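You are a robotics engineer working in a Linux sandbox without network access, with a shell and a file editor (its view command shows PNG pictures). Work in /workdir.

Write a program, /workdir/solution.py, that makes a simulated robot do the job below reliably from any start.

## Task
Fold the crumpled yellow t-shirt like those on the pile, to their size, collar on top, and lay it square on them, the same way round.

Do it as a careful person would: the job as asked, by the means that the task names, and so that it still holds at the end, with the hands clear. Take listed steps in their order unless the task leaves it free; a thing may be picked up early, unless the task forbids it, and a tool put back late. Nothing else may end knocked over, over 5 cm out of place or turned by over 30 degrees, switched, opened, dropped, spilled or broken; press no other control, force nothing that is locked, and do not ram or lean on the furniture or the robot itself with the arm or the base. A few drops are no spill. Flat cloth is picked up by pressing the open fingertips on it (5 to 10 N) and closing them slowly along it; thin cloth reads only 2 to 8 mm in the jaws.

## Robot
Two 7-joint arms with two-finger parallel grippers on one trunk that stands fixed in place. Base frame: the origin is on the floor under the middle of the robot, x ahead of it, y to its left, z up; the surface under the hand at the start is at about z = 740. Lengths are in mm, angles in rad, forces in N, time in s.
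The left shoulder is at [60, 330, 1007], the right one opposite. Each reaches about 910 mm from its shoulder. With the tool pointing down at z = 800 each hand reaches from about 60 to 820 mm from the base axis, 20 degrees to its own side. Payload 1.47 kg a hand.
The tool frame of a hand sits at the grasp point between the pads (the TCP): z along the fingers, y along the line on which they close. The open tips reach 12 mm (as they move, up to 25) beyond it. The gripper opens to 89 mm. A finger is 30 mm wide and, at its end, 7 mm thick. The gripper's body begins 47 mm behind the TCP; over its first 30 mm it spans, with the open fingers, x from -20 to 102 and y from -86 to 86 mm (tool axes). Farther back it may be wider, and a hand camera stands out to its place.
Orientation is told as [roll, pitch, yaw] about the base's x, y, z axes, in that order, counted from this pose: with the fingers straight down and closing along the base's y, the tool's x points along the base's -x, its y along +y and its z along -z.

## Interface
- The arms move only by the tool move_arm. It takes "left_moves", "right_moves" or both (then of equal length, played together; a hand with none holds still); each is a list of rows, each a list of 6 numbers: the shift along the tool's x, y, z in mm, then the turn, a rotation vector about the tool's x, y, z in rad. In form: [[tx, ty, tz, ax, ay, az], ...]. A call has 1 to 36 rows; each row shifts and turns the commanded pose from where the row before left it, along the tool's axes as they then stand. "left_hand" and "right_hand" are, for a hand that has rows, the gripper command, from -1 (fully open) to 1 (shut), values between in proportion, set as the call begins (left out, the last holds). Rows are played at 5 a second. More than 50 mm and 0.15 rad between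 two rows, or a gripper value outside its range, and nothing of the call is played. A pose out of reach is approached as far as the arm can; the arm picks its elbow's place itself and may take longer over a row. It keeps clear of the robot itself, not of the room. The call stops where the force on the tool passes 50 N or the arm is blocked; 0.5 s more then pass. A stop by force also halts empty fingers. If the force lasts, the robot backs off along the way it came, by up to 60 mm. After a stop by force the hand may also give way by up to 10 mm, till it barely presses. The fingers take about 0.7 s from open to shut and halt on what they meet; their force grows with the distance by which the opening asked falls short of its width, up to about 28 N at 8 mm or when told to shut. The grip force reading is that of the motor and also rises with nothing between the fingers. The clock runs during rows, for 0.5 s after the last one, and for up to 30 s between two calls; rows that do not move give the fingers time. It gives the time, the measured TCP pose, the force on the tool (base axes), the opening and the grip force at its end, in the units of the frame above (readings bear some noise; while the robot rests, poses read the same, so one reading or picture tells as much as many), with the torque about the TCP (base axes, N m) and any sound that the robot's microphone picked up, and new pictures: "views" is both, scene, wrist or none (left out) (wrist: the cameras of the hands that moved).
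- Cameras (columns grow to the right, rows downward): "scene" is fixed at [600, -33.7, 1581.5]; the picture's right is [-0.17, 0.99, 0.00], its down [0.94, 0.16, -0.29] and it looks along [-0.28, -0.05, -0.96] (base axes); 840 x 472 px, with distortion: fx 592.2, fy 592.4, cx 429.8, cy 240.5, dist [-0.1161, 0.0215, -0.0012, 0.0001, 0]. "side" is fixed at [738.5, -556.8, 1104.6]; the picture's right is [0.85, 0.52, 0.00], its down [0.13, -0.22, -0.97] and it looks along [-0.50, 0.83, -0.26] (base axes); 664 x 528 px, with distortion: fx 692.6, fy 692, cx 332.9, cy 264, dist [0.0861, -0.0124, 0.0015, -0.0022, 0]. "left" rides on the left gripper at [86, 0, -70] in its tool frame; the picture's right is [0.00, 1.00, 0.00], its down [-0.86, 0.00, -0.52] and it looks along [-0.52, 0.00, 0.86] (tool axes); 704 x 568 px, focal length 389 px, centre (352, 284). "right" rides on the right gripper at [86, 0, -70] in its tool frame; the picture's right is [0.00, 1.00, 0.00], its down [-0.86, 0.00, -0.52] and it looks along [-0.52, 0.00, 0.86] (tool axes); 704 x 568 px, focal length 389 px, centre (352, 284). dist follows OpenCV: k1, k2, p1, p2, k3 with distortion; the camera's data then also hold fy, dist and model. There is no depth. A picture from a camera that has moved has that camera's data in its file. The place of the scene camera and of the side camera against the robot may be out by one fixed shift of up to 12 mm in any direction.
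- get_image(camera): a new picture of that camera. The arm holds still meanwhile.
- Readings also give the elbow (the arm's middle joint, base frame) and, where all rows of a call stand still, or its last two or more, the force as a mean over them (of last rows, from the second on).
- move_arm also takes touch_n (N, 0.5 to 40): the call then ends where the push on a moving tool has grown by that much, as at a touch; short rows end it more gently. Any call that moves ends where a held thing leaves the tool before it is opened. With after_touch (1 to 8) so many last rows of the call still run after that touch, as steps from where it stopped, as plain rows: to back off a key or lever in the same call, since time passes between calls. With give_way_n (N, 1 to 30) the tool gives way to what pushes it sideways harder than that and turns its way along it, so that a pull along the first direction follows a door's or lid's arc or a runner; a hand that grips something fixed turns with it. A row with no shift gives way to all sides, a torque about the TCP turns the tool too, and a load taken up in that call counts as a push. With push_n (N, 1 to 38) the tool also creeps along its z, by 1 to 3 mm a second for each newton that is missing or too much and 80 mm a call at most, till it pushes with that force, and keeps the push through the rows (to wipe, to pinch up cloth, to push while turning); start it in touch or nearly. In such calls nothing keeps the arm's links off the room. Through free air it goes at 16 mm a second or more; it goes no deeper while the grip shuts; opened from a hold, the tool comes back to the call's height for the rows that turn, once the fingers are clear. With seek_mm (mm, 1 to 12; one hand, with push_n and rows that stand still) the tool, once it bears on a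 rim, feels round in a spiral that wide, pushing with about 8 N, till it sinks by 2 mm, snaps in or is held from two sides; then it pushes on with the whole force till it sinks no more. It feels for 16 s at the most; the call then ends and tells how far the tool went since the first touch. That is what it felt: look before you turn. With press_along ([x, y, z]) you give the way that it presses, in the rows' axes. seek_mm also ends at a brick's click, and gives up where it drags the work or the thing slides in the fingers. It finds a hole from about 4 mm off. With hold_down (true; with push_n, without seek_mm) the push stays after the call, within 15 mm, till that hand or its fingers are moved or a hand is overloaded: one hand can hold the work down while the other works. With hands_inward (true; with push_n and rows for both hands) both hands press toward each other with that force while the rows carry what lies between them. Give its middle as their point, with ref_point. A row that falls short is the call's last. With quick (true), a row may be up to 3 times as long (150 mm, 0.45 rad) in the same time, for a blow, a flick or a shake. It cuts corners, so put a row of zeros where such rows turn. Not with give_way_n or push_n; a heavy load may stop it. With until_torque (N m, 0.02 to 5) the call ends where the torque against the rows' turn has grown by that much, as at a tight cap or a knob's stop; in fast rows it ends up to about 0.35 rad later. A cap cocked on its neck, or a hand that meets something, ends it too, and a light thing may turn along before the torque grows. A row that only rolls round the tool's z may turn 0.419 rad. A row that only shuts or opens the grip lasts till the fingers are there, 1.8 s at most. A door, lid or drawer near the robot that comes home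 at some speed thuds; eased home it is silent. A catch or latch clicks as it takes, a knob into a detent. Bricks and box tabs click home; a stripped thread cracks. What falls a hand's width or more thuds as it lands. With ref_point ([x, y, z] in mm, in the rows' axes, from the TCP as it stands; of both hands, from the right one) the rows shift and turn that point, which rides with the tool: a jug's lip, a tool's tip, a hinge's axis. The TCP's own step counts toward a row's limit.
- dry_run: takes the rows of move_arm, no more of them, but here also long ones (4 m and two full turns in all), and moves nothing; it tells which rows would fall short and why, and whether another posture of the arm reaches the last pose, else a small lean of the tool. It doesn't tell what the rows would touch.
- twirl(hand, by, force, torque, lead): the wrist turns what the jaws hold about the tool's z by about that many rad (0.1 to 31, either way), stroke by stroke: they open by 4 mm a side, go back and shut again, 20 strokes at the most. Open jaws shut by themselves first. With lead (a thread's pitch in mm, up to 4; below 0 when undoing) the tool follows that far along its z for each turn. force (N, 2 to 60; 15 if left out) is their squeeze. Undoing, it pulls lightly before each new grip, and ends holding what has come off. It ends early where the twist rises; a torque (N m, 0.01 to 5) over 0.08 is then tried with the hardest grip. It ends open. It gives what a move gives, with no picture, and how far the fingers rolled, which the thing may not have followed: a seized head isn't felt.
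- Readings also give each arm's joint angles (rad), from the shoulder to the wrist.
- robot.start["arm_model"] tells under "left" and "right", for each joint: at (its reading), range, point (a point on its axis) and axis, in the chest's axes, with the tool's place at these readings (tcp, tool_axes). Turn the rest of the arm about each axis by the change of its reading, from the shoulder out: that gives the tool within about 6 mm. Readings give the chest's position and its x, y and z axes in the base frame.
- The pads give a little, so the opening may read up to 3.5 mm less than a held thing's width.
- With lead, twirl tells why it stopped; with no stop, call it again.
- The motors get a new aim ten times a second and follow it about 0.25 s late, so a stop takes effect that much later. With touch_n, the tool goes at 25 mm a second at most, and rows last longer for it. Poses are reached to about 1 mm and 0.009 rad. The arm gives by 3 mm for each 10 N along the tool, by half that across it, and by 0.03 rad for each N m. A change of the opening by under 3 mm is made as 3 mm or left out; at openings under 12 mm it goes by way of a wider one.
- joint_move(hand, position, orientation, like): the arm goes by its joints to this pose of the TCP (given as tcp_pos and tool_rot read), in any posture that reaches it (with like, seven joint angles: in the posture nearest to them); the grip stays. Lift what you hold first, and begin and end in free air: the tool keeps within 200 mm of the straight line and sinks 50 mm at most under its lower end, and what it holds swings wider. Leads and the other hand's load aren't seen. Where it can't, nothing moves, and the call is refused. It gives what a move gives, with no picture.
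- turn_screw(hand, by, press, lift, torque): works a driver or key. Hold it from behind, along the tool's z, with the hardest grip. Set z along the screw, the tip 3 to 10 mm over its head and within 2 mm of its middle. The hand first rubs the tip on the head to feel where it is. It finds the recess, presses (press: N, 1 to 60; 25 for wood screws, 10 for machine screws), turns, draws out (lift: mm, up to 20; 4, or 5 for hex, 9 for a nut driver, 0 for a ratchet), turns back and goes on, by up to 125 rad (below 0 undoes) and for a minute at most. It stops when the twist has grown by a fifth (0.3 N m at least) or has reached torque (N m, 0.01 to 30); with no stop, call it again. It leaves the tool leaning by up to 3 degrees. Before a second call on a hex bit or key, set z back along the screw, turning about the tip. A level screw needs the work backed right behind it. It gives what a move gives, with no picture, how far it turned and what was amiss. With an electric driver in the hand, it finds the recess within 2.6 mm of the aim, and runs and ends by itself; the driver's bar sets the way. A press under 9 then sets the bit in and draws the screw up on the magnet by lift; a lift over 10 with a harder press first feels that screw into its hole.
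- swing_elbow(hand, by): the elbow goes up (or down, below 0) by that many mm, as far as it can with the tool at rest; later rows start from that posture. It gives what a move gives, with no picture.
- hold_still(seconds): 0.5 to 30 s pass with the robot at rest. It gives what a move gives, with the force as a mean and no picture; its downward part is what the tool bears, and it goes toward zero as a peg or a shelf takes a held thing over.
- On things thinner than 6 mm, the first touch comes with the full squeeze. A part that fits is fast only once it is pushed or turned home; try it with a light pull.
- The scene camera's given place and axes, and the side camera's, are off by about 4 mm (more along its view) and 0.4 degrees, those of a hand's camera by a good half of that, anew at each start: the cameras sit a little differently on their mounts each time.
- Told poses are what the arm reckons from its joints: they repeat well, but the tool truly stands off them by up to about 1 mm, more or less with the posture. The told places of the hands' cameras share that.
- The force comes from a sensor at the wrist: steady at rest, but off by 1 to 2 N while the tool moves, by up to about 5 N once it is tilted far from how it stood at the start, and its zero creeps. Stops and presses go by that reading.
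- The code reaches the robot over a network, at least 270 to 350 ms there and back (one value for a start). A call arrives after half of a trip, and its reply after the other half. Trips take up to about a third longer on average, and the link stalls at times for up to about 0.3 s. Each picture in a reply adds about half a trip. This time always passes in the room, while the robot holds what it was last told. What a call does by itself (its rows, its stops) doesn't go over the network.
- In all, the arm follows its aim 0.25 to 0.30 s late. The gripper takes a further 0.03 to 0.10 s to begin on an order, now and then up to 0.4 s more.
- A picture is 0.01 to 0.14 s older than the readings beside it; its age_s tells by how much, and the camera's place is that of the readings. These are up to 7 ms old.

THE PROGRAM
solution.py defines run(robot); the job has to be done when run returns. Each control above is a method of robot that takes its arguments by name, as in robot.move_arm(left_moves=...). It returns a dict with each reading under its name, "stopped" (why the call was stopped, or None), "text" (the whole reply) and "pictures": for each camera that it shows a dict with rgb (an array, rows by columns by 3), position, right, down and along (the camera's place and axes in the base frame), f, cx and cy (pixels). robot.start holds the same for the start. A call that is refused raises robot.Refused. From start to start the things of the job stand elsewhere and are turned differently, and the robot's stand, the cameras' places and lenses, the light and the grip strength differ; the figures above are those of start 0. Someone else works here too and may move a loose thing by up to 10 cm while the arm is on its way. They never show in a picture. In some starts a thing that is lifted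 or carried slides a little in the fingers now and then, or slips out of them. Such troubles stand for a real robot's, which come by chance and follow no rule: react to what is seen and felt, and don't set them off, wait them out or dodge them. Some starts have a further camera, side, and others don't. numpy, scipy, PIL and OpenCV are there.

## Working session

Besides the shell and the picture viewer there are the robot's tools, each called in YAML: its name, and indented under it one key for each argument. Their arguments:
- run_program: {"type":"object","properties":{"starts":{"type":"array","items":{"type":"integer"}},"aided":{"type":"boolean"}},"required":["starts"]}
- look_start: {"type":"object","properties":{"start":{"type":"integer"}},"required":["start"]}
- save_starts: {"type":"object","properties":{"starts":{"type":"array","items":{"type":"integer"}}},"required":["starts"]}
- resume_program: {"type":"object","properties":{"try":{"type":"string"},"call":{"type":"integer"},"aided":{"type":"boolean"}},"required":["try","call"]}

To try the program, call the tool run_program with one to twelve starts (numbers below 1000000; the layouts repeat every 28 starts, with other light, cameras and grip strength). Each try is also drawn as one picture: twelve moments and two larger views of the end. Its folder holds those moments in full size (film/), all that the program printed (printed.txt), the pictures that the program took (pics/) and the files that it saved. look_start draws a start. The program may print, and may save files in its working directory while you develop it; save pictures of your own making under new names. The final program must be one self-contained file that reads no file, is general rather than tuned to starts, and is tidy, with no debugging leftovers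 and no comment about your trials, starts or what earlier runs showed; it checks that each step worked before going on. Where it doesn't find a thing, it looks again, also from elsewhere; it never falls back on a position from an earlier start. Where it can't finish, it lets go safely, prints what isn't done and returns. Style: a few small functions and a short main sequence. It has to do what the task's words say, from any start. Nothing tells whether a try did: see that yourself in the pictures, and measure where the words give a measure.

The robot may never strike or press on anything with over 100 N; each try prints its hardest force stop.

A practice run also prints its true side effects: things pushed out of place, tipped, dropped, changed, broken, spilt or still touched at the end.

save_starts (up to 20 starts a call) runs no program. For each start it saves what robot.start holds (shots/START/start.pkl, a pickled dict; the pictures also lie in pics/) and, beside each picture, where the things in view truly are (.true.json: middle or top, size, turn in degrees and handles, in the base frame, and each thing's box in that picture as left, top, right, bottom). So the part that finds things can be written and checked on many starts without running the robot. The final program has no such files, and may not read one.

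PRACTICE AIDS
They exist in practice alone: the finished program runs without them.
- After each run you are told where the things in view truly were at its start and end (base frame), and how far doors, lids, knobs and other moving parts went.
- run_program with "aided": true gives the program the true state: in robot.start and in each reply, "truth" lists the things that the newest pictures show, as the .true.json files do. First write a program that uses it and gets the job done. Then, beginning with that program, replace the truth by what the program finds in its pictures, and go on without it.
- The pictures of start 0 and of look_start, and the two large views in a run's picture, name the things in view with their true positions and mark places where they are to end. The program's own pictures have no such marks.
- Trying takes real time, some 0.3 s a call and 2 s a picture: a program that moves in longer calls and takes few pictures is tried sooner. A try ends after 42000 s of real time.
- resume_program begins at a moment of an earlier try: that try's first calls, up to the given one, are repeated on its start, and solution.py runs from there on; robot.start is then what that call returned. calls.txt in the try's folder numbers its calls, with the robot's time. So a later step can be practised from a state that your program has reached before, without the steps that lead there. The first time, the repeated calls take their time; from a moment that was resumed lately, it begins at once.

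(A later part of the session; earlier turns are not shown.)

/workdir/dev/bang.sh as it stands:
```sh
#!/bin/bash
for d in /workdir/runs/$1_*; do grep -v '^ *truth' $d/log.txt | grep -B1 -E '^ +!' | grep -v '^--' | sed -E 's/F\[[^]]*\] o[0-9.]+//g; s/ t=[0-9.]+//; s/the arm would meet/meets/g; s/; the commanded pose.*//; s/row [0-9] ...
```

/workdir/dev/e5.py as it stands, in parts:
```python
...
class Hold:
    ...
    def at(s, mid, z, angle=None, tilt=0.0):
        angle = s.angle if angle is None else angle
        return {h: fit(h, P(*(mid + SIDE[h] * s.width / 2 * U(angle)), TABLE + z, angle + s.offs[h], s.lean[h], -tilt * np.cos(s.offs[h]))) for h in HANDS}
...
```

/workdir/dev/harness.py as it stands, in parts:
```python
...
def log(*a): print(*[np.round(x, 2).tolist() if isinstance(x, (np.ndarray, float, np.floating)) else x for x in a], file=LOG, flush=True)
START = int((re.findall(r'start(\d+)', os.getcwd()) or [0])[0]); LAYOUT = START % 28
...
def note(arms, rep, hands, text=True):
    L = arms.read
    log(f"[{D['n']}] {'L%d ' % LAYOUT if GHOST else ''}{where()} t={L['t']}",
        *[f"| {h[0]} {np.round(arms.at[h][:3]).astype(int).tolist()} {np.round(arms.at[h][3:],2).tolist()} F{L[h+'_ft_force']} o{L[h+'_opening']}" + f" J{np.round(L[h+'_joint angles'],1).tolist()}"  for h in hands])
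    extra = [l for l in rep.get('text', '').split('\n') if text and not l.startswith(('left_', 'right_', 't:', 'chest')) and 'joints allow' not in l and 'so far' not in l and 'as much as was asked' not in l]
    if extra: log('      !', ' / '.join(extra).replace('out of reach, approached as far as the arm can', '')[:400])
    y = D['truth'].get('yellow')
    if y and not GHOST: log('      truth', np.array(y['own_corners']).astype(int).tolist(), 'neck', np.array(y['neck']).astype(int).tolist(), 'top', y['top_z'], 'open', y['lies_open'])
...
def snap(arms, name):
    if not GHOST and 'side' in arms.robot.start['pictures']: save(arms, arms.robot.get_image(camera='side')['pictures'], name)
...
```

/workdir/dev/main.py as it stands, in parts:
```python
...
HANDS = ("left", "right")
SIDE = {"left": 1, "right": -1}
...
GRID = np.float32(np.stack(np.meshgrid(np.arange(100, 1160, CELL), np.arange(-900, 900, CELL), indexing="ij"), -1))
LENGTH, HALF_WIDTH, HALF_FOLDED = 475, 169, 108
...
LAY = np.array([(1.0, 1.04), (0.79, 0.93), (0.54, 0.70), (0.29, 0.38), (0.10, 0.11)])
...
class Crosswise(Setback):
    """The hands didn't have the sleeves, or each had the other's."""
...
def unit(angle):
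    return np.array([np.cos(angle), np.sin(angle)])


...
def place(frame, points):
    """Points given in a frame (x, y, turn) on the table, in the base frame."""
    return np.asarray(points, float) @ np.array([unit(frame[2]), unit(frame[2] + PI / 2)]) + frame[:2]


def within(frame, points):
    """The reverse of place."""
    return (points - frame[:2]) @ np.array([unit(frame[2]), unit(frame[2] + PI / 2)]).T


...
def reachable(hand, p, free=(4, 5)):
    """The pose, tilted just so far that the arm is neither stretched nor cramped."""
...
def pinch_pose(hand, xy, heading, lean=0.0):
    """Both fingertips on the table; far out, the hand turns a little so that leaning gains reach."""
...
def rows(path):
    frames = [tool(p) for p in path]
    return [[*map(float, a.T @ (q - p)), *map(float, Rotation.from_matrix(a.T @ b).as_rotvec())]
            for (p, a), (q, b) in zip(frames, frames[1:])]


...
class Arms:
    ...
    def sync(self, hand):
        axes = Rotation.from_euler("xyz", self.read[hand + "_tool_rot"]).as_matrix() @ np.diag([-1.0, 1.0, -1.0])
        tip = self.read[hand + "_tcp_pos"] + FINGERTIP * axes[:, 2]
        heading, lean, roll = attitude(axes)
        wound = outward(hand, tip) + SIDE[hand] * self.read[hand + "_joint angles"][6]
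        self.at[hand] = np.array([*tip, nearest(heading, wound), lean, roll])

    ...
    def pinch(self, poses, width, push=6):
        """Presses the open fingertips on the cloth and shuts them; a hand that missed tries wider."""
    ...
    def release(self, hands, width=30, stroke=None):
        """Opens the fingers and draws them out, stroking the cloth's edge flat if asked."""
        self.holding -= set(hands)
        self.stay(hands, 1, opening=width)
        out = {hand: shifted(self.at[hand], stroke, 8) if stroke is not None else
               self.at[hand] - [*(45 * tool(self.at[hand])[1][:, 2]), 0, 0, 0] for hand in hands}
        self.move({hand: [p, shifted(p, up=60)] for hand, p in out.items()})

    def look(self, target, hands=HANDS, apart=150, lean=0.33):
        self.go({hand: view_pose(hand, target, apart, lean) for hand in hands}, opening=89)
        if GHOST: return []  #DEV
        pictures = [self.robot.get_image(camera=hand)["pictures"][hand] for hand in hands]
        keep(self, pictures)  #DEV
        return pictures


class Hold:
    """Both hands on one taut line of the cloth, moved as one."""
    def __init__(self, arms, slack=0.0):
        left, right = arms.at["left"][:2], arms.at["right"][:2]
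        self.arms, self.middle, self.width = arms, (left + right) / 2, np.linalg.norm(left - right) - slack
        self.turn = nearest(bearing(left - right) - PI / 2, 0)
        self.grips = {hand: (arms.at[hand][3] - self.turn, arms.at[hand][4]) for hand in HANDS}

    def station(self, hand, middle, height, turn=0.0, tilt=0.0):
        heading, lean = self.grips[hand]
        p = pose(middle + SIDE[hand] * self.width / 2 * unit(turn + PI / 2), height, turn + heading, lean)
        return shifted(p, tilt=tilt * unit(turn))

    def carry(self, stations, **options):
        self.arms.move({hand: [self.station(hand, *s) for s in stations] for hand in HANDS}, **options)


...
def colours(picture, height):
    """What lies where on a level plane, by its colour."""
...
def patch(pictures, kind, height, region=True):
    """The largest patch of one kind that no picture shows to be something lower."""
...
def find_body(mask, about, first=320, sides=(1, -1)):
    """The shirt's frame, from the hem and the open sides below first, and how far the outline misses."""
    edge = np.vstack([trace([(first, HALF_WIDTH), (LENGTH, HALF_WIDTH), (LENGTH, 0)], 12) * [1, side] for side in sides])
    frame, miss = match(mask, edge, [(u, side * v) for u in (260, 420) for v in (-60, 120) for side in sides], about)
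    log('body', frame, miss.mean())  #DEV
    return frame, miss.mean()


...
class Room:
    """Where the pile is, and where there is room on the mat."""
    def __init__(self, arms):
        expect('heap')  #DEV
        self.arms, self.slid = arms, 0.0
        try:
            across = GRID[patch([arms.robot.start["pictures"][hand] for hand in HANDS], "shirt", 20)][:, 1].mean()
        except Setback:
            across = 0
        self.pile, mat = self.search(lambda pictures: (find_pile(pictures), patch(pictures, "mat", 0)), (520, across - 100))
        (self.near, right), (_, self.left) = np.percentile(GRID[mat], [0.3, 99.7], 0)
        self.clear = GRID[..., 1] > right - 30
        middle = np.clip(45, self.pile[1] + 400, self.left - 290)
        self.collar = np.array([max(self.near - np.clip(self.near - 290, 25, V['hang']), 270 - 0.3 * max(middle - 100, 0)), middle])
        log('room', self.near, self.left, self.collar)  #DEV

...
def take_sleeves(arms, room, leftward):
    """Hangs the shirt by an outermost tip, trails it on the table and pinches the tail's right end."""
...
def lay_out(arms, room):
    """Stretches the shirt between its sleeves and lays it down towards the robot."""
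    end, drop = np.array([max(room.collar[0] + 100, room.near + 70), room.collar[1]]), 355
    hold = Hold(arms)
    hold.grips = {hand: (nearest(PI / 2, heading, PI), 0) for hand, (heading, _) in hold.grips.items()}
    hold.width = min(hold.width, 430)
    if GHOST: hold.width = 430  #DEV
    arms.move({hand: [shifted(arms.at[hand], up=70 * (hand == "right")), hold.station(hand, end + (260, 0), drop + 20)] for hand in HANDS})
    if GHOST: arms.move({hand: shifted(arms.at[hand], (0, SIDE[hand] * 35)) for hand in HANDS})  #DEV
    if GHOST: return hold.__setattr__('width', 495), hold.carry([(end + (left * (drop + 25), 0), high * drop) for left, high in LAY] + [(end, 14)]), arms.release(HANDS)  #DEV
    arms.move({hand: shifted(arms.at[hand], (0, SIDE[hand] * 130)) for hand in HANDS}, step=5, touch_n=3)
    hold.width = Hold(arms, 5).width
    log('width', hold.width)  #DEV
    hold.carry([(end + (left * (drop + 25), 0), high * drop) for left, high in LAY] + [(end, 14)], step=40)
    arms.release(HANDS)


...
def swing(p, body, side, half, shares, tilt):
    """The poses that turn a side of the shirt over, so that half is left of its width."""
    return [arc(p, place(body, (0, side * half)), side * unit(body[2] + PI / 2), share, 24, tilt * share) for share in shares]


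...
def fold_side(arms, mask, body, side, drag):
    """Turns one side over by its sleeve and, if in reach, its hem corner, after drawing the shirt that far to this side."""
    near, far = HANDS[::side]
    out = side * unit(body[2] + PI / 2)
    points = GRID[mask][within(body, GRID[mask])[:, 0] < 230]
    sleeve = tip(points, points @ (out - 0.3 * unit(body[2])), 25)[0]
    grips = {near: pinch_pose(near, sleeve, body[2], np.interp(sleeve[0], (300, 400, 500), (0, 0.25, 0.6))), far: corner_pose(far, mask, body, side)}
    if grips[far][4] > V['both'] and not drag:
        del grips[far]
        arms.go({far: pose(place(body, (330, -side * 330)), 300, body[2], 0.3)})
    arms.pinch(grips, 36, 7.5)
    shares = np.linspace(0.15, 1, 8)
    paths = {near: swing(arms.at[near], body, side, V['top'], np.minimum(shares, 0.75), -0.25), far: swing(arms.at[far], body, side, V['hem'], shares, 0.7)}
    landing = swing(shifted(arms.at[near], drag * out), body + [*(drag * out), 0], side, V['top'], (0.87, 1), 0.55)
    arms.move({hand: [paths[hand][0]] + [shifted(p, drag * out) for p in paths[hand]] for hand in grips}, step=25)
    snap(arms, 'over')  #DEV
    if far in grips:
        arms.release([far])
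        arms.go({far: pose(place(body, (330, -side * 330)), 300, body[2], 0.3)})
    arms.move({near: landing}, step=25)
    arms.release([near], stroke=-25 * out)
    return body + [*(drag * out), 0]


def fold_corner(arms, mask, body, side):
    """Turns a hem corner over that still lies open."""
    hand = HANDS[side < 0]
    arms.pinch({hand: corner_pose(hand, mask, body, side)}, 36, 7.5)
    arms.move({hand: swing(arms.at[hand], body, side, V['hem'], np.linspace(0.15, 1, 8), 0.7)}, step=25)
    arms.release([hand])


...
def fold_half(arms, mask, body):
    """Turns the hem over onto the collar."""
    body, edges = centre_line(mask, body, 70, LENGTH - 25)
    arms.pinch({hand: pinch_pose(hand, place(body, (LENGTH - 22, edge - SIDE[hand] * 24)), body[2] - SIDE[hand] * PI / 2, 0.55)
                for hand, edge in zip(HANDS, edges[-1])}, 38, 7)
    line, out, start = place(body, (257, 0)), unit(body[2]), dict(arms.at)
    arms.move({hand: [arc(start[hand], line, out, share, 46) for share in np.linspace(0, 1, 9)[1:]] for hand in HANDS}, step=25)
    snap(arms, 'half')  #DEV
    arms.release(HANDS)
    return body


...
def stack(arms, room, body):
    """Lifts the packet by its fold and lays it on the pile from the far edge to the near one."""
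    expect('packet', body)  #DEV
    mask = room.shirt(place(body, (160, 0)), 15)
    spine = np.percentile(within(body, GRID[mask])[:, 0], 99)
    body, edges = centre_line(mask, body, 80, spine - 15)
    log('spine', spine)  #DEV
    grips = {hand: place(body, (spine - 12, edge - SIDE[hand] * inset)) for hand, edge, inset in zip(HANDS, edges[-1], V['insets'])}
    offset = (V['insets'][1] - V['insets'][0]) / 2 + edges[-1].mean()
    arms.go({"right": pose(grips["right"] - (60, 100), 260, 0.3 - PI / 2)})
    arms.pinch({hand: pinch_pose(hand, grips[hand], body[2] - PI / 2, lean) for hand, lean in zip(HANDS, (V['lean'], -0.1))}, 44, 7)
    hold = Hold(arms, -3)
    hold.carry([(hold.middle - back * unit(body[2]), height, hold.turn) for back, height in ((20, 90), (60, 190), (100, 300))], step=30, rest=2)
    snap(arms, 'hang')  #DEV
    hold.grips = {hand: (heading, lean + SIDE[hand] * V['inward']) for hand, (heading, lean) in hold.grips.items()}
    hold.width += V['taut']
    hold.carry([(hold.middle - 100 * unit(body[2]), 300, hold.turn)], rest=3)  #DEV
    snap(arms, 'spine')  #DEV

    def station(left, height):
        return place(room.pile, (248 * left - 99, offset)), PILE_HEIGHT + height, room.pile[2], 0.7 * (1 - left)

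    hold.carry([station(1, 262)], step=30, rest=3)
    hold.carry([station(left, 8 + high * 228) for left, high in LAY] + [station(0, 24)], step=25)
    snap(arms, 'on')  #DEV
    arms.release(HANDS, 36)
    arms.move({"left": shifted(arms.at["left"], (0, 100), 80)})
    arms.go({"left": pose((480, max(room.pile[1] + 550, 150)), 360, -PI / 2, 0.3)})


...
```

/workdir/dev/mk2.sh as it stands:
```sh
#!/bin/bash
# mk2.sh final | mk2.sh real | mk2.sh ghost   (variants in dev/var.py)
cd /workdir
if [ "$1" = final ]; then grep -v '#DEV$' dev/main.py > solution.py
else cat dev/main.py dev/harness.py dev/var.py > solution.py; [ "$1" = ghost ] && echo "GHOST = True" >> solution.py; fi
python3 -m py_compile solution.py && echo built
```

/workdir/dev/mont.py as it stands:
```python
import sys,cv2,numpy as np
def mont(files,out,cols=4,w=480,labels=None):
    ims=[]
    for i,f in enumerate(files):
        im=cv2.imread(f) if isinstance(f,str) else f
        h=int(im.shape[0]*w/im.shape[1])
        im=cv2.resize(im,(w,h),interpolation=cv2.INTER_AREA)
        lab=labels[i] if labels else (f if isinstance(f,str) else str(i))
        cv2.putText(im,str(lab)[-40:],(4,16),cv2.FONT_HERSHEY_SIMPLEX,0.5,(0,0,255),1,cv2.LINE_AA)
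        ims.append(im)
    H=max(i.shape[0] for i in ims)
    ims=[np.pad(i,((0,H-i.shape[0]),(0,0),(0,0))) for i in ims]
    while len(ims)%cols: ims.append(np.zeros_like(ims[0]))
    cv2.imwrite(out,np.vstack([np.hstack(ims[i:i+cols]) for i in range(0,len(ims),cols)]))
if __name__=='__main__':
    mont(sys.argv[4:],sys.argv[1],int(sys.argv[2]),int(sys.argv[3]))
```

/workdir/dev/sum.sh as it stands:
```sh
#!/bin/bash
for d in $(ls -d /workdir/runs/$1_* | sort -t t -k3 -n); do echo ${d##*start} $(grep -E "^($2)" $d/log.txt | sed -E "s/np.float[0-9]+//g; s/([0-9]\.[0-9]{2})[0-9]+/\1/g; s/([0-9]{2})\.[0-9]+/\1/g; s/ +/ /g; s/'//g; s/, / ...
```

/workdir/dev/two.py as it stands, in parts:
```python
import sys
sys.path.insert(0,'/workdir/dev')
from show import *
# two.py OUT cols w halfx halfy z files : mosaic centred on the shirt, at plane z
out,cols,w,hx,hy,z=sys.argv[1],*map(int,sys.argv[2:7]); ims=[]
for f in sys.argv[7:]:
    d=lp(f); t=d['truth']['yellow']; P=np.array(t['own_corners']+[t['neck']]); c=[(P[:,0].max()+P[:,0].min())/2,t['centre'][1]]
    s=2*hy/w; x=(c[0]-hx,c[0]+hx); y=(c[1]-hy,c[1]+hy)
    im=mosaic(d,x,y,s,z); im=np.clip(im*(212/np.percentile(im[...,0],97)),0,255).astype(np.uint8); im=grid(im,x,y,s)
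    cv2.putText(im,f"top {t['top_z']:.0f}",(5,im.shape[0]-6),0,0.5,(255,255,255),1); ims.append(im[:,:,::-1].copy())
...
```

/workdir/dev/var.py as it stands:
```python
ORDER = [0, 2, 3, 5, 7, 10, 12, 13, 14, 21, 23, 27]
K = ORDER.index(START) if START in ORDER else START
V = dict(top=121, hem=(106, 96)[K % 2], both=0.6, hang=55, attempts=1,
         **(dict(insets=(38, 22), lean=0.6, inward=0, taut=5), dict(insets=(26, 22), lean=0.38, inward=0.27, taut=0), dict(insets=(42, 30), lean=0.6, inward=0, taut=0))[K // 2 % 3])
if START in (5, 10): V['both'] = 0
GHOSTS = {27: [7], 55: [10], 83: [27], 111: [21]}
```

View /tmp/a.png

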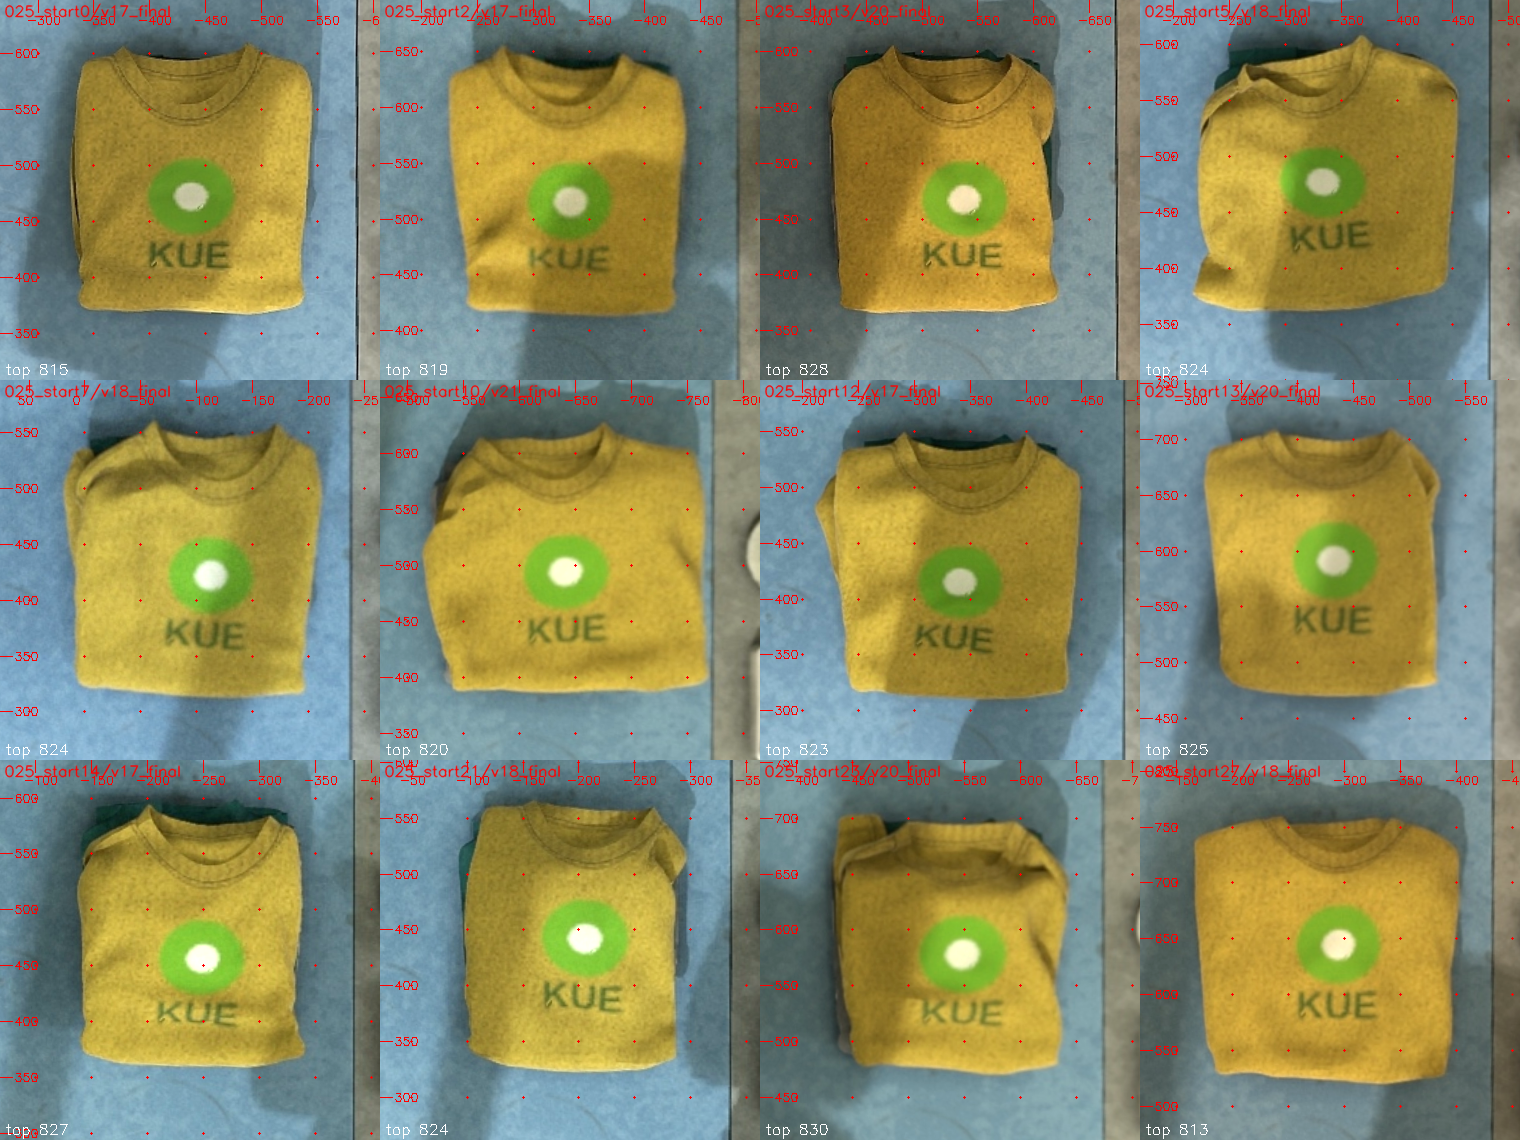

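```bash
cd /workdir; dev/sum.sh 025 'reach|width' 300; f=""; g=""; for k in 5 10 23 13 27 7; do f="$f $(ls runs/025_start$k/v*_open_out.pkl | head -1)"; g="$g $(ls runs/025_start$k/v*_open_out.pkl | tail -1)"; h="$h $(ls runs/025_start$k/v*_fold_sides.pkl | tail -1)"; done; python3 dev/two.py /tmp/a.png 6 300 270 290 746 $f $g $h
```

```text
0 width 509 reach [109,109,107,106,103,99,95,91,87] reach [101,104,105,107,111,113,112,110,102]
2 width 482 reach [118,112,110,107,105,100,95,90,83] reach [109,105,102,98,98,95,92,89,85]
3 width 504 reach [101,102,101,99,98,97,94,90,85] reach [119,120,118,116,118,118,118,117,110]
5 width 469 reach [124,124,123,118,113,108,103,92,84] reach [100,111,114,119,128,138,145,154,165] reach [100,113,115,116,116,113,108,101,99]
7 width 512 reach [105,105,103,103,102,102,102,100,98] reach [117,115,115,115,117,122,142,160,168] reach [117,117,119,121,123,122,120,118,110]
10 width 499 reach [94,131,132,128,122,117,108,100,91] reach [96,106,110,114,121,128,146,163,169] reach [98,106,111,114,115,114,113,111,106]
12 width 513 reach [117,117,115,114,113,108,104,100,94] reach [103,105,104,104,105,105,104,103,98]
13 width 491 reach [111,102,101,101,99,93,91,85,79] reach [114,110,107,105,103,100,98,95,87]
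14 width 503 reach [112,112,111,111,109,108,104,103,97] reach [112,112,110,108,108,107,106,102,99]
21 width 503 reach [103,103,104,102,98,96,92,90,83] reach [111,111,110,110,112,114,130,153,165] reach [111,111,112,114,114,114,110,102,95]
23 width 499 reach [105,106,107,107,104,102,98,94,88] reach [103,100,102,104,106,108,108,107,104]
27 width 471 reach [123,122,116,114,108,103,95,85,77] reach [119,120,118,119,121,128,146,160,171] reach [119,121,119,116,114,110,108,98,90]
```

View /tmp/a.png

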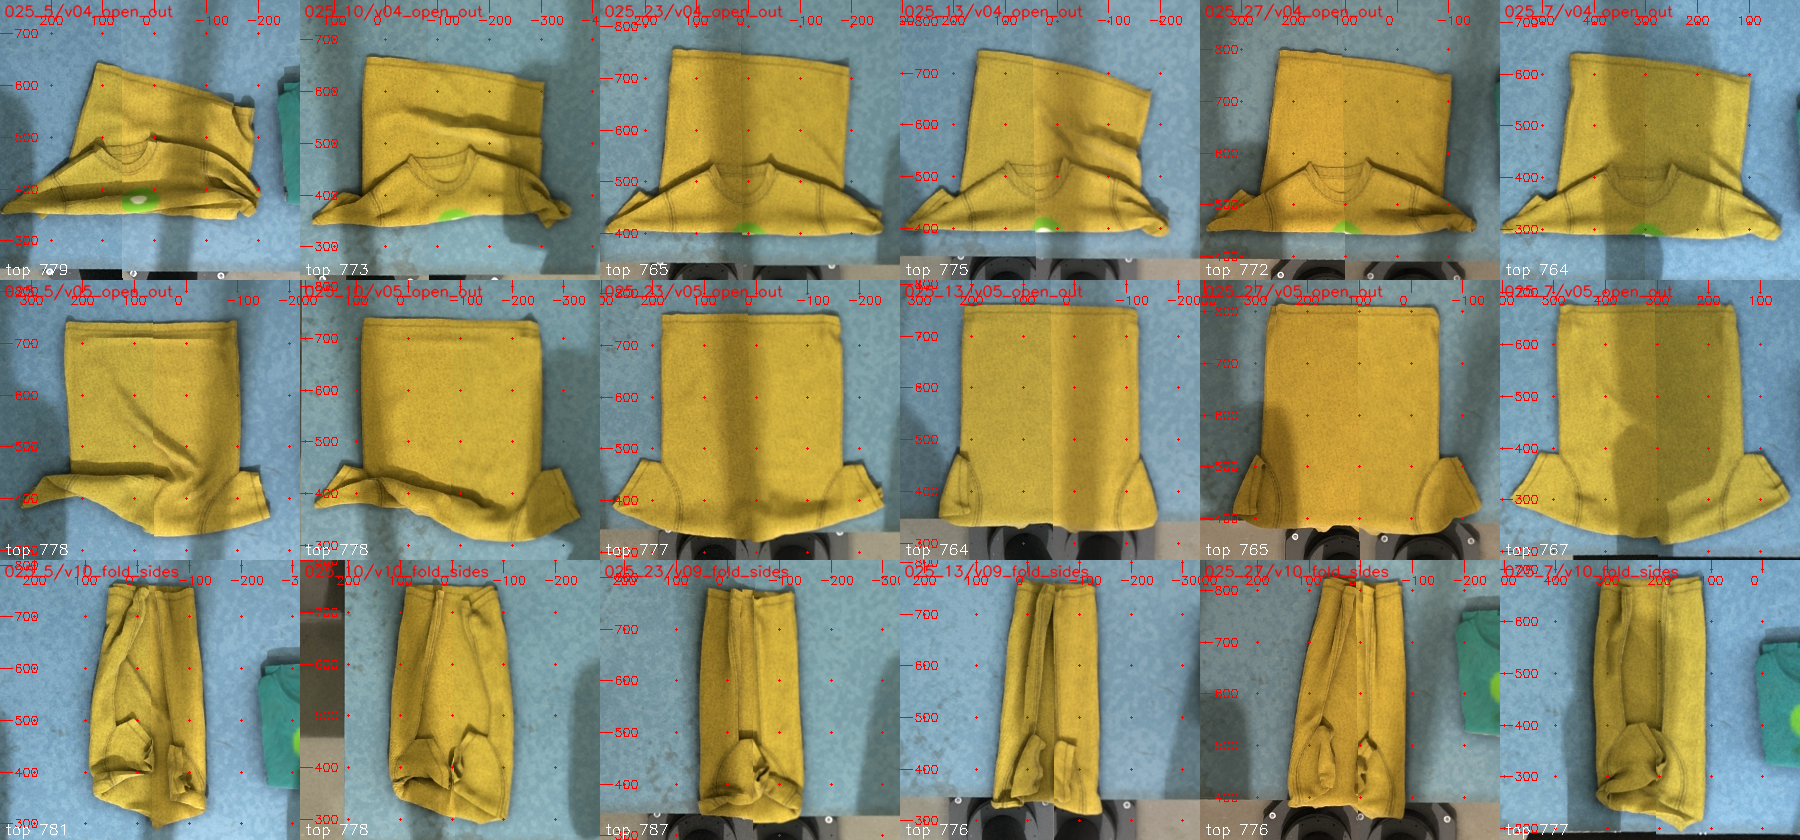

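```bash
cd /workdir; cp dev/main.py dev/main_025.py
python3 - <<'E'
s=open('dev/main.py').read()
def rep(a,b,cnt=1):
    global s
    assert s.count(a)==cnt,(a,s.count(a))
    s=s.replace(a,b)
rep("max(self.near - np.clip(self.near - 290, 25, V['hang']), 270","max(self.near - 28, 270")
rep("room.near + 70)","room.near + 80)")
rep("place(body, (257, 0))","place(body, (263, 0))")
rep("grips[far][4] > V['both']","grips[far][4] > 0.6")
rep('''    shares = np.linspace(0.15, 1, 8)
    paths = {near: swing(arms.at[near], body, side, V['top'], np.minimum(shares, 0.75), -0.25), far: swing(arms.at[far], body, side, V['hem'], shares, 0.7)}
''','''    shares, half = np.linspace(0.15, 1, 8), 120 if far in grips else 113
    paths = {near: swing(arms.at[near], body, side, half, np.minimum(shares, 0.75), -0.25), far: swing(arms.at[far], body, side, 100, shares, 0.7)}
''')
rep("side, V['top'], (0.87, 1), 0.55)","side, half, (0.87, 1), 0.55)")
rep("side, V['hem'], np.linspace","side, 92, np.linspace")
rep('''    grips = {hand: place(body, (spine - 12, edge - SIDE[hand] * inset)) for hand, edge, inset in zip(HANDS, edges[-1], V['insets'])}
    offset = (V['insets'][1] - V['insets'][0]) / 2 + edges[-1].mean()''','''    grips = {hand: place(body, (spine - 12, edge - inset)) for hand, edge, inset in zip(HANDS, edges[-1], (30, -22))}''')
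rep("(V['lean'], -0.1)","(0.42, -0.1)")
rep('''    snap(arms, 'hang')  #DEV
    hold.grips = {hand: (heading, lean + SIDE[hand] * V['inward']) for hand, (heading, lean) in hold.grips.items()}
    hold.width += V['taut']
    hold.carry([(hold.middle - 100 * unit(body[2]), 300, hold.turn)], rest=3)  #DEV
    snap(arms, 'spine')  #DEV
''','''    snap(arms, 'spine')  #DEV
    hold.grips["left"] += (0, 0.22)
''')
rep("self.grips = {hand: (arms.at[hand][3] - self.turn, arms.at[hand][4]) for hand in HANDS}","self.grips = {hand: arms.at[hand][3:5] - (self.turn, 0) for hand in HANDS}")
rep("(248 * left - 99, offset)","(252 * left - 98, edges[-1].mean() - 5)")
rep("8 + high * 228","8 + high * 234")
rep("station(1, 262)","station(1, 268)")
open('dev/main.py','w').write(s)
open('dev/var.py','w').write('''ORDER = [0, 1, 2, 4, 5, 6, 8, 9, 11, 12, 16, 17]
K = ORDER.index(START) if START in ORDER else START
V = dict(attempts=1)
GHOSTS = {}
LIFTS = [dict(dz=-20, du=-10, step=49, rest=0), dict(dz=-25, du=-50, step=110, rest=2), dict(dz=25, du=-10, step=35, rest=3),
         dict(dz=55, du=10, step=35, rest=3), dict(dz=-50, du=-35, step=35, rest=3), dict(dz=15, du=45, step=35, rest=3)]
def lift_hem2(arms, room, body, fold, dz, du, step, rest):
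    arms.pinch({hand: pinch_pose(hand, place(body, (LENGTH - 20, SIDE[hand] * 148)), body[2], 0.2) for hand in HANDS}, 32)
    hold, end = Hold(arms, -2), room.collar + (LENGTH - 20, 0)
    top, height = place(body, (fold + du, 0)), (LENGTH - 20 - min(fold, 140) + dz) / LAY[0, 1]
    up = [(hold.middle + left * (top - hold.middle), 8 + high * height, hold.turn) for left, high in LAY[::-1]]
    down = [(end + left * (top - end), high * height, left * hold.turn) for left, high in LAY[1:]] + [(end, 14)]
    if step > 50:
        hold.carry(up[:2], step=35)
        paths = {hand: [arms.at[hand]] + [reachable(hand, hold.station(hand, *s)) for s in up[2:] + up[-1:] * rest] for hand in HANDS}
        try:
            rep = arms.robot.move_arm(**{hand + '_moves': rows(p) for hand, p in paths.items()}, quick=True)
            arms.read.update(rep); arms.at.update({hand: p[-1] for hand, p in paths.items()})
            if rep['stopped']: [arms.sync(h) for h in HANDS]
            note(arms, rep, HANDS)
        except arms.robot.Refused as e:
            log('      ! refused', e); hold.carry(up[2:], step=49, rest=rest)
    elif rest: hold.carry(up, step=step, rest=rest)
    else: down = up + down
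    if rest: snap(arms, 'top')
    hold.carry(down, step=min(step, 49) if not rest else 35)
    arms.release(HANDS)
def flat_look(arms, room):
    pictures = arms.look(room.collar + (250, 0))
    mask = patch(pictures, "shirt", 4, room.clear)
    body, miss = find_body(mask, 0)
    ins = within(body, GRID[mask])
    tops = [int(ins[np.abs(ins[:, 1] - v) < 10, 0].min(initial=400)) for v in (150, 100, 50, 0, -50, -100, -150)]
    pr = max(int((colours(p, 4)["print"] & mask).sum() * 4) for p in pictures)
    log('tops', tops, int(ins[:, 1].max()), int(ins[:, 1].min()), 'print', pr)
    if miss > 8: raise Crosswise('not spread')
    return body, ins[np.abs(ins[:, 1]) < 60, 0].min(), pr
def _run(robot):
    arms = Arms(robot); room = Room(arms); leftward = 0.1
    for c in range(3):
        try:
            take_sleeves(arms, room, leftward); lay_out(arms, room)
            body, fold, _ = flat_look(arms, room)
            v = (K + 2 * c + c // 2) % 6; log('lift', v)
            lift_hem2(arms, room, body, fold, **LIFTS[v])
            _, _, pr = flat_look(arms, room)
            leftward = -1 if pr > 1500 else 0.3
        except Setback as why:
            log('      ! setback', why); leftward = -1 if isinstance(why, Crosswise) else 0.1
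            arms.release(HANDS)
''')
E
dev/mk2.sh real; grep -n "V\[" dev/main.py
```

```text
built
656:    for _ in range(V['attempts']):
```

run_program:
  starts: [0,1,2,4,5,6,8,9,11,12,16,17]
  aided: true

```text
start 0: the program ran to its end; ended at 269 s after 98 calls; force stops 0; side effects: none; picture: runs/026_start0/film.png
truly, at the start (base frame, mm): yellow t-shirt middle [562.0, -3.0, 766.0], its own corners (two of the hem, then the upper outer ends) [[510.0, -34.0, 746.0], [530.0, 16.0, 742.0], [576.0, -35.0, 741.0], [540.0, 141.0, 747.0]], the middle of its top edge [596.0, 40.0, 742.0], 20% lying open
truly, at the end (base frame, mm): yellow t-shirt middle [416.0, 61.0, 750.0], its own corners (two of the hem, then the upper outer ends) [[527.0, 89.0, 742.0], [359.0, 257.0, 748.0], [584.0, 214.0, 741.0], [359.0, -231.0, 754.0]], the middle of its top edge [520.0, -59.0, 743.0], 51% lying open

start 1: the program ran to its end; ended at 274 s after 103 calls; force stops 0; side effects: none; picture: runs/026_start1/film.png
truly, at the start (base frame, mm): yellow t-shirt middle [471.0, 67.0, 766.0], its own corners (two of the hem, then the upper outer ends) [[419.0, 37.0, 746.0], [439.0, 87.0, 742.0], [485.0, 35.0, 741.0], [450.0, 211.0, 747.0]], the middle of its top edge [506.0, 110.0, 742.0], 20% lying open; folded teal t-shirt middle [491.0, -338.0, 771.0], turned -89.0 degrees; folded grey t-shirt middle [489.0, -346.0, 750.0], turned -91.0 degrees
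truly, at the end (base frame, mm): yellow t-shirt middle [423.0, 84.0, 747.0], its own corners (two of the hem, then the upper outer ends) [[533.0, 126.0, 741.0], [366.0, 286.0, 741.0], [613.0, 216.0, 745.0], [322.0, -188.0, 752.0]], the middle of its top edge [532.0, -49.0, 742.0], 57% lying open

start 2: the program ran to its end; ended at 266 s after 102 calls; force stops 0; side effects: none; picture: runs/026_start2/film.png
truly, at the start (base frame, mm): yellow t-shirt middle [632.0, 141.0, 766.0], its own corners (two of the hem, then the upper outer ends) [[574.0, 125.0, 746.0], [606.0, 168.0, 742.0], [638.0, 107.0, 741.0], [648.0, 287.0, 747.0]], the middle of its top edge [676.0, 175.0, 742.0], 21% lying open; folded teal t-shirt middle [541.0, -338.0, 771.0], turned -89.0 degrees; folded grey t-shirt middle [539.0, -346.0, 750.0], turned -91.0 degrees
truly, at the end (base frame, mm): yellow t-shirt middle [422.0, 95.0, 750.0], its own corners (two of the hem, then the upper outer ends) [[549.0, 126.0, 742.0], [366.0, 279.0, 741.0], [547.0, 255.0, 741.0], [331.0, -190.0, 749.0]], the middle of its top edge [530.0, -8.0, 742.0], 49% lying open

start 4: the program ran to its end; ended at 272 s after 102 calls; force stops 0; side effects: none; picture: runs/026_start4/film.png
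truly, at the start (base frame, mm): yellow t-shirt middle [522.0, -3.0, 766.0], its own corners (two of the hem, then the upper outer ends) [[470.0, -31.0, 746.0], [492.0, 18.0, 742.0], [535.0, -35.0, 741.0], [507.0, 143.0, 747.0]], the middle of its top edge [559.0, 40.0, 742.0], 20% lying open; folded teal t-shirt middle [541.0, -488.0, 771.0], turned -89.0 degrees; folded grey t-shirt middle [539.0, -496.0, 750.0], turned -91.0 degrees
truly, at the end (base frame, mm): yellow t-shirt middle [444.0, 39.0, 746.0], its own corners (two of the hem, then the upper outer ends) [[510.0, 116.0, 742.0], [350.0, 334.0, 743.0], [653.0, 130.0, 741.0], [397.0, -210.0, 741.0]], the middle of its top edge [540.0, -122.0, 742.0], 58% lying open

start 5: the program ran to its end; ended at 266 s after 100 calls; force stops 0; side effects: none; picture: runs/026_start5/film.png
truly, at the start (base frame, mm): yellow t-shirt middle [496.0, 166.0, 766.0], its own corners (two of the hem, then the upper outer ends) [[440.0, 145.0, 746.0], [469.0, 191.0, 742.0], [505.0, 132.0, 741.0], [501.0, 312.0, 747.0]], the middle of its top edge [538.0, 202.0, 742.0], 20% lying open; folded teal t-shirt middle [491.0, -338.0, 771.0], turned -89.0 degrees; folded grey t-shirt middle [489.0, -346.0, 750.0], turned -91.0 degrees
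truly, at the end (base frame, mm): yellow t-shirt middle [434.0, 85.0, 747.0], its own corners (two of the hem, then the upper outer ends) [[499.0, 138.0, 742.0], [352.0, 306.0, 751.0], [627.0, 208.0, 741.0], [338.0, -186.0, 743.0]], the middle of its top edge [539.0, -52.0, 742.0], 55% lying open

start 6: the program ran to its end; ended at 258 s after 101 calls; force stops 0; side effects: none; picture: runs/026_start6/film.png
truly, at the start (base frame, mm): yellow t-shirt middle [533.0, 54.0, 766.0], its own corners (two of the hem, then the upper outer ends) [[479.0, 29.0, 746.0], [504.0, 77.0, 742.0], [544.0, 21.0, 741.0], [526.0, 200.0, 747.0]], the middle of its top edge [572.0, 94.0, 742.0], 21% lying open; folded teal t-shirt middle [541.0, -338.0, 771.0], turned -89.0 degrees; folded grey t-shirt middle [539.0, -346.0, 750.0], turned -91.0 degrees
truly, at the end (base frame, mm): yellow t-shirt middle [426.0, 45.0, 749.0], its own corners (two of the hem, then the upper outer ends) [[489.0, 132.0, 742.0], [357.0, 275.0, 749.0], [605.0, 148.0, 742.0], [366.0, -186.0, 741.0]], the middle of its top edge [511.0, -112.0, 742.0], 50% lying open

start 8: the program ran to its end; ended at 275 s after 103 calls; force stops 0; side effects: none; picture: runs/026_start8/film.png
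truly, at the start (base frame, mm): yellow t-shirt middle [483.0, -25.0, 766.0], its own corners (two of the hem, then the upper outer ends) [[427.0, -44.0, 746.0], [456.0, 0.0, 742.0], [491.0, -59.0, 741.0], [492.0, 120.0, 747.0]], the middle of its top edge [526.0, 10.0, 742.0], 20% lying open; folded teal t-shirt middle [491.0, -438.0, 771.0], turned -89.0 degrees; folded grey t-shirt middle [489.0, -446.0, 750.0], turned -91.0 degrees
truly, at the end (base frame, mm): yellow t-shirt middle [437.0, 85.0, 749.0], its own corners (two of the hem, then the upper outer ends) [[596.0, 78.0, 742.0], [462.0, 284.0, 742.0], [569.0, 258.0, 741.0], [367.0, -210.0, 753.0]], the middle of its top edge [540.0, -16.0, 742.0], 49% lying open

start 9: the program ran to its end; ended at 271 s after 99 calls; force stops 0; side effects: none; picture: runs/026_start9/film.png
truly, at the start (base frame, mm): yellow t-shirt middle [428.0, -56.0, 766.0], its own corners (two of the hem, then the upper outer ends) [[374.0, -81.0, 746.0], [398.0, -33.0, 742.0], [439.0, -89.0, 741.0], [420.0, 90.0, 747.0]], the middle of its top edge [466.0, -15.0, 742.0], 20% lying open
truly, at the end (base frame, mm): yellow t-shirt middle [432.0, 83.0, 750.0], its own corners (two of the hem, then the upper outer ends) [[566.0, 103.0, 742.0], [371.0, 258.0, 744.0], [593.0, 250.0, 751.0], [345.0, -205.0, 753.0]], the middle of its top edge [549.0, -26.0, 742.0], 51% lying open

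start 11: the program ran to its end; ended at 272 s after 104 calls; force stops 0; side effects: none; picture: runs/026_start11/film.png
truly, at the start (base frame, mm): yellow t-shirt middle [583.0, -15.0, 766.0], its own corners (two of the hem, then the upper outer ends) [[525.0, -28.0, 746.0], [559.0, 13.0, 742.0], [588.0, -49.0, 741.0], [606.0, 130.0, 747.0]], the middle of its top edge [629.0, 17.0, 742.0], 20% lying open; folded teal t-shirt middle [491.0, -438.0, 771.0], turned -89.0 degrees; folded grey t-shirt middle [489.0, -446.0, 750.0], turned -91.0 degrees
truly, at the end (base frame, mm): yellow t-shirt middle [420.0, 40.0, 752.0], its own corners (two of the hem, then the upper outer ends) [[504.0, 95.0, 742.0], [368.0, 238.0, 742.0], [574.0, 165.0, 741.0], [398.0, -191.0, 741.0]], the middle of its top edge [504.0, -91.0, 743.0], 45% lying open

start 12: the program ran to its end; ended at 265 s after 104 calls; force stops 0; side effects: none; picture: runs/026_start12/film.png
truly, at the start (base frame, mm): yellow t-shirt middle [484.0, 50.0, 766.0], its own corners (two of the hem, then the upper outer ends) [[433.0, 19.0, 746.0], [452.0, 69.0, 742.0], [499.0, 18.0, 741.0], [461.0, 194.0, 747.0]], the middle of its top edge [518.0, 94.0, 742.0], 20% lying open; folded teal t-shirt middle [441.0, -338.0, 771.0], turned -89.0 degrees
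truly, at the end (base frame, mm): yellow t-shirt middle [441.0, 81.0, 748.0], its own corners (two of the hem, then the upper outer ends) [[372.0, -232.0, 751.0], [527.0, 18.0, 742.0], [352.0, 301.0, 750.0], [593.0, -14.0, 741.0]], the middle of its top edge [530.0, 243.0, 742.0], 56% lying open

start 16: the program ran to its end; ended at 261 s after 101 calls; force stops 0; side effects: none; picture: runs/026_start16/film.png
truly, at the start (base frame, mm): yellow t-shirt middle [561.0, 4.0, 766.0], its own corners (two of the hem, then the upper outer ends) [[502.0, -1.0, 746.0], [541.0, 35.0, 742.0], [560.0, -31.0, 741.0], [604.0, 144.0, 747.0]], the middle of its top edge [611.0, 28.0, 742.0], 20% lying open; folded teal t-shirt middle [541.0, -388.0, 771.0], turned -89.0 degrees
truly, at the end (base frame, mm): yellow t-shirt middle [431.0, -12.0, 749.0], its own corners (two of the hem, then the upper outer ends) [[546.0, 108.0, 742.0], [357.0, 266.0, 742.0], [600.0, 65.0, 741.0], [401.0, -221.0, 741.0]], the middle of its top edge [489.0, -180.0, 742.0], 52% lying open

start 17: the program ran to its end; ended at 274 s after 106 calls; force stops 0; side effects: none; picture: runs/026_start17/film.png
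truly, at the start (base frame, mm): yellow t-shirt middle [553.0, 94.0, 766.0], its own corners (two of the hem, then the upper outer ends) [[509.0, 54.0, 746.0], [518.0, 107.0, 742.0], [574.0, 66.0, 741.0], [503.0, 231.0, 747.0]], the middle of its top edge [578.0, 144.0, 742.0], 20% lying open; folded teal t-shirt middle [441.0, -388.0, 771.0], turned -89.0 degrees; folded grey t-shirt middle [439.0, -396.0, 750.0], turned -91.0 degrees
truly, at the end (base frame, mm): yellow t-shirt middle [429.0, 61.0, 749.0], its own corners (two of the hem, then the upper outer ends) [[585.0, 78.0, 743.0], [388.0, 276.0, 752.0], [583.0, 221.0, 742.0], [320.0, -215.0, 752.0]], the middle of its top edge [540.0, -57.0, 742.0], 52% lying open
```

```bash
cd /workdir; dev/sum.sh 026 'width|lift|tops' 400; dev/bang.sh 026 3 200; ls runs/026_start4 | tr '\n' ' '; python3 dev/show.py /tmp/a.png 5 360 $(for k in 0 4 12; do ls runs/026_start$k/v*.pkl | grep -v top | sed -n '6,10p'; done)
```

```text
0 width 504 tops [169,170,179,189,193,193,195] 278 -226 print 1316 lift 0 tops [51,39,35,36,42,56,81] 276 -226 print 0 width 541 tops [247,240,235,231,227,222,220] 300 -236 print 0 width 512 tops [179,195,207,218,233,249,267] 200 -311 print 0
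1 width 526 tops [129,128,130,135,139,141,146] 272 -271 print 1188 lift 1 tops [40,10,-9,6,-12,9,33] 263 -266 print 0 width 539 tops [238,235,231,225,220,216,212] 285 -239 print 0 width 505 tops [181,188,196,210,220,232,242] 231 -287 print 0
2 width 492 tops [123,124,131,138,145,149,160] 263 -255 print 1372 lift 2 tops [46,27,29,31,30,38,59] 238 -261 print 0 width 502 tops [314,300,288,276,268,259,249] 316 -192 print 0 width 473 tops [218,231,239,244,254,263,270] 215 -290 print 0
4 width 511 tops [124,124,125,129,131,132,138] 280 -247 print 924 lift 3 tops [76,68,71,64,51,52,66] 186 -257 print 0 width 517 tops [245,240,231,225,216,210,205] 242 -307 print 0 width 546 tops [139,157,174,193,212,232,256] 252 -264 print 0
5 width 494 tops [128,131,137,147,157,163,171] 260 -248 print 1676 lift 4 tops [76,48,47,48,52,62,73] 255 -244 print 0 width 538 tops [249,239,230,218,208,202,193] 303 -231 print 0 width 522 tops [155,181,197,209,223,237,251] 214 -293 print 0
6 width 516 tops [125,125,129,132,134,138,146] 272 -253 print 1084 lift 5 tops [80,73,73,52,40,39,58] 248 -267 print 0 width 525 tops [217,218,217,215,210,211,212] 267 -267 print 240 width 492 tops [182,201,219,237,254,274,295] 237 -248 print 0
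8 width 495 tops [117,125,135,145,155,165,174] 251 -255 print 1440 lift 0 tops [48,25,6,32,45,53,60] 265 -255 print 0 width 491 tops [154,178,215,249,294,327,338] 255 -157 print 0 width 462 tops [240,239,238,236,234,232,231] 208 -291 print 0
9 width 526 tops [128,125,126,128,131,133,136] 270 -273 print 1116 lift 1 tops [39,12,-10,0,-6,6,27] 259 -278 print 0 width 506 tops [219,222,225,228,233,234,239] 295 -232 print 0 width 491 tops [204,208,223,224,228,231,237] 200 -314 print 0
11 width 505 tops [155,160,172,182,193,204,216] 254 -253 print 1784 lift 2 tops [52,28,28,34,24,38,56] 236 -272 print 0 width 502 tops [373,328,285,245,210,170,133] 229 -244 print 0 width 443 tops [172,190,211,235,261,289,318] 187 -236 print 0
12 width 525 tops [126,122,123,124,127,128,129] 274 -271 print 1016 lift 3 tops [65,51,47,37,17,19,41] 203 -216 print 0 width 550 tops [194,199,208,219,233,244,260] 303 -252 print 0 width 551 tops [246,246,229,215,200,188,178] 248 -308 print 0
16 width 501 tops [117,119,125,136,146,154,163] 237 -272 print 1184 lift 4 tops [55,34,13,5,-3,3,20] 254 -253 print 0 width 458 tops [117,134,165,198,237,277,309] 224 -173 print 0 width 501 tops [161,184,203,221,240,259,277] 235 -239 print 0
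17 width 493 tops [156,162,172,185,197,210,221] 250 -251 print 2184 lift 5 tops [85,68,67,83,80,85,96] 215 -277 print 0 width 520 tops [232,235,239,246,250,257,262] 272 -245 print 0 width 491 tops [221,227,230,238,245,253,265] 220 -291 print 0
0: tops [247,240,235,231,227,222,220] 300 -236 print 0 ! setback not spread
0: tops [179,195,207,218,233,249,267] 200 -311 print 0 ! setback not spread
1: tops [238,235,231,225,220,216,212] 285 -239 print 0 ! setback not spread
1: tops [181,188,196,210,220,232,242] 231 -287 print 0 ! setback not spread
11: tops [373,328,285,245,210,170,133] 229 -244 print 0 ! setback not spread
11: tops [172,190,211,235,261,289,318] 187 -236 print 0 ! setback not spread
12: tops [194,199,208,219,233,244,260] 303 -252 print 0 ! setback not spread
12: tops [246,246,229,215,200,188,178] 248 -308 print 0 ! setback not spread
16: tops [117,134,165,198,237,277,309] 224 -173 print 0 ! setback not spread
16: tops [161,184,203,221,240,259,277] 235 -239 print 0 ! setback not spread
17: tops [232,235,239,246,250,257,262] 272 -245 print 0 ! setback not spread
17: tops [221,227,230,238,245,253,265] 220 -291 print 0 ! setback not spread
2: tops [314,300,288,276,268,259,249] 316 -192 print 0 ! setback not spread
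2: tops [218,231,239,244,254,263,270] 215 -290 print 0 ! setback not spread
4: tops [245,240,231,225,216,210,205] 242 -307 print 0 ! setback not spread
4: tops [139,157,174,193,212,232,256] 252 -264 print 0 ! setback not spread
5: tops [249,239,230,218,208,202,193] 303 -231 print 0 ! setback not spread
5: tops [155,181,197,209,223,237,251] 214 -293 print 0 ! setback not spread
6: tops [217,218,217,215,210,211,212] 267 -267 print 240 ! setback not spread
6: tops [182,201,219,237,254,274,295] 237 -248 print 0 ! setback not spread
8: tops [154,178,215,249,294,327,338] 255 -157 print 0 ! setback not spread
8: tops [240,239,238,236,234,232,231] 208 -291 print 0 ! setback not spread
9: tops [219,222,225,228,233,234,239] 295 -232 print 0 ! setback not spread
9: tops [204,208,223,224,228,231,237] 200 -314 print 0 ! setback not spread
calls.txt film film.png log.txt pics printed.txt solution.py v01_init.pkl v02_take_sleeves.pkl v03_take_sleeves.pkl v04_flat_look.pkl v05_top.pkl v06_flat_look.pkl v07_take_sleeves.pkl v08_take_sleeves.pkl v09_flat_look.pkl v10_take_sleeves.pkl v11_take_sleeves.pkl v12_flat_look.pkl 
```

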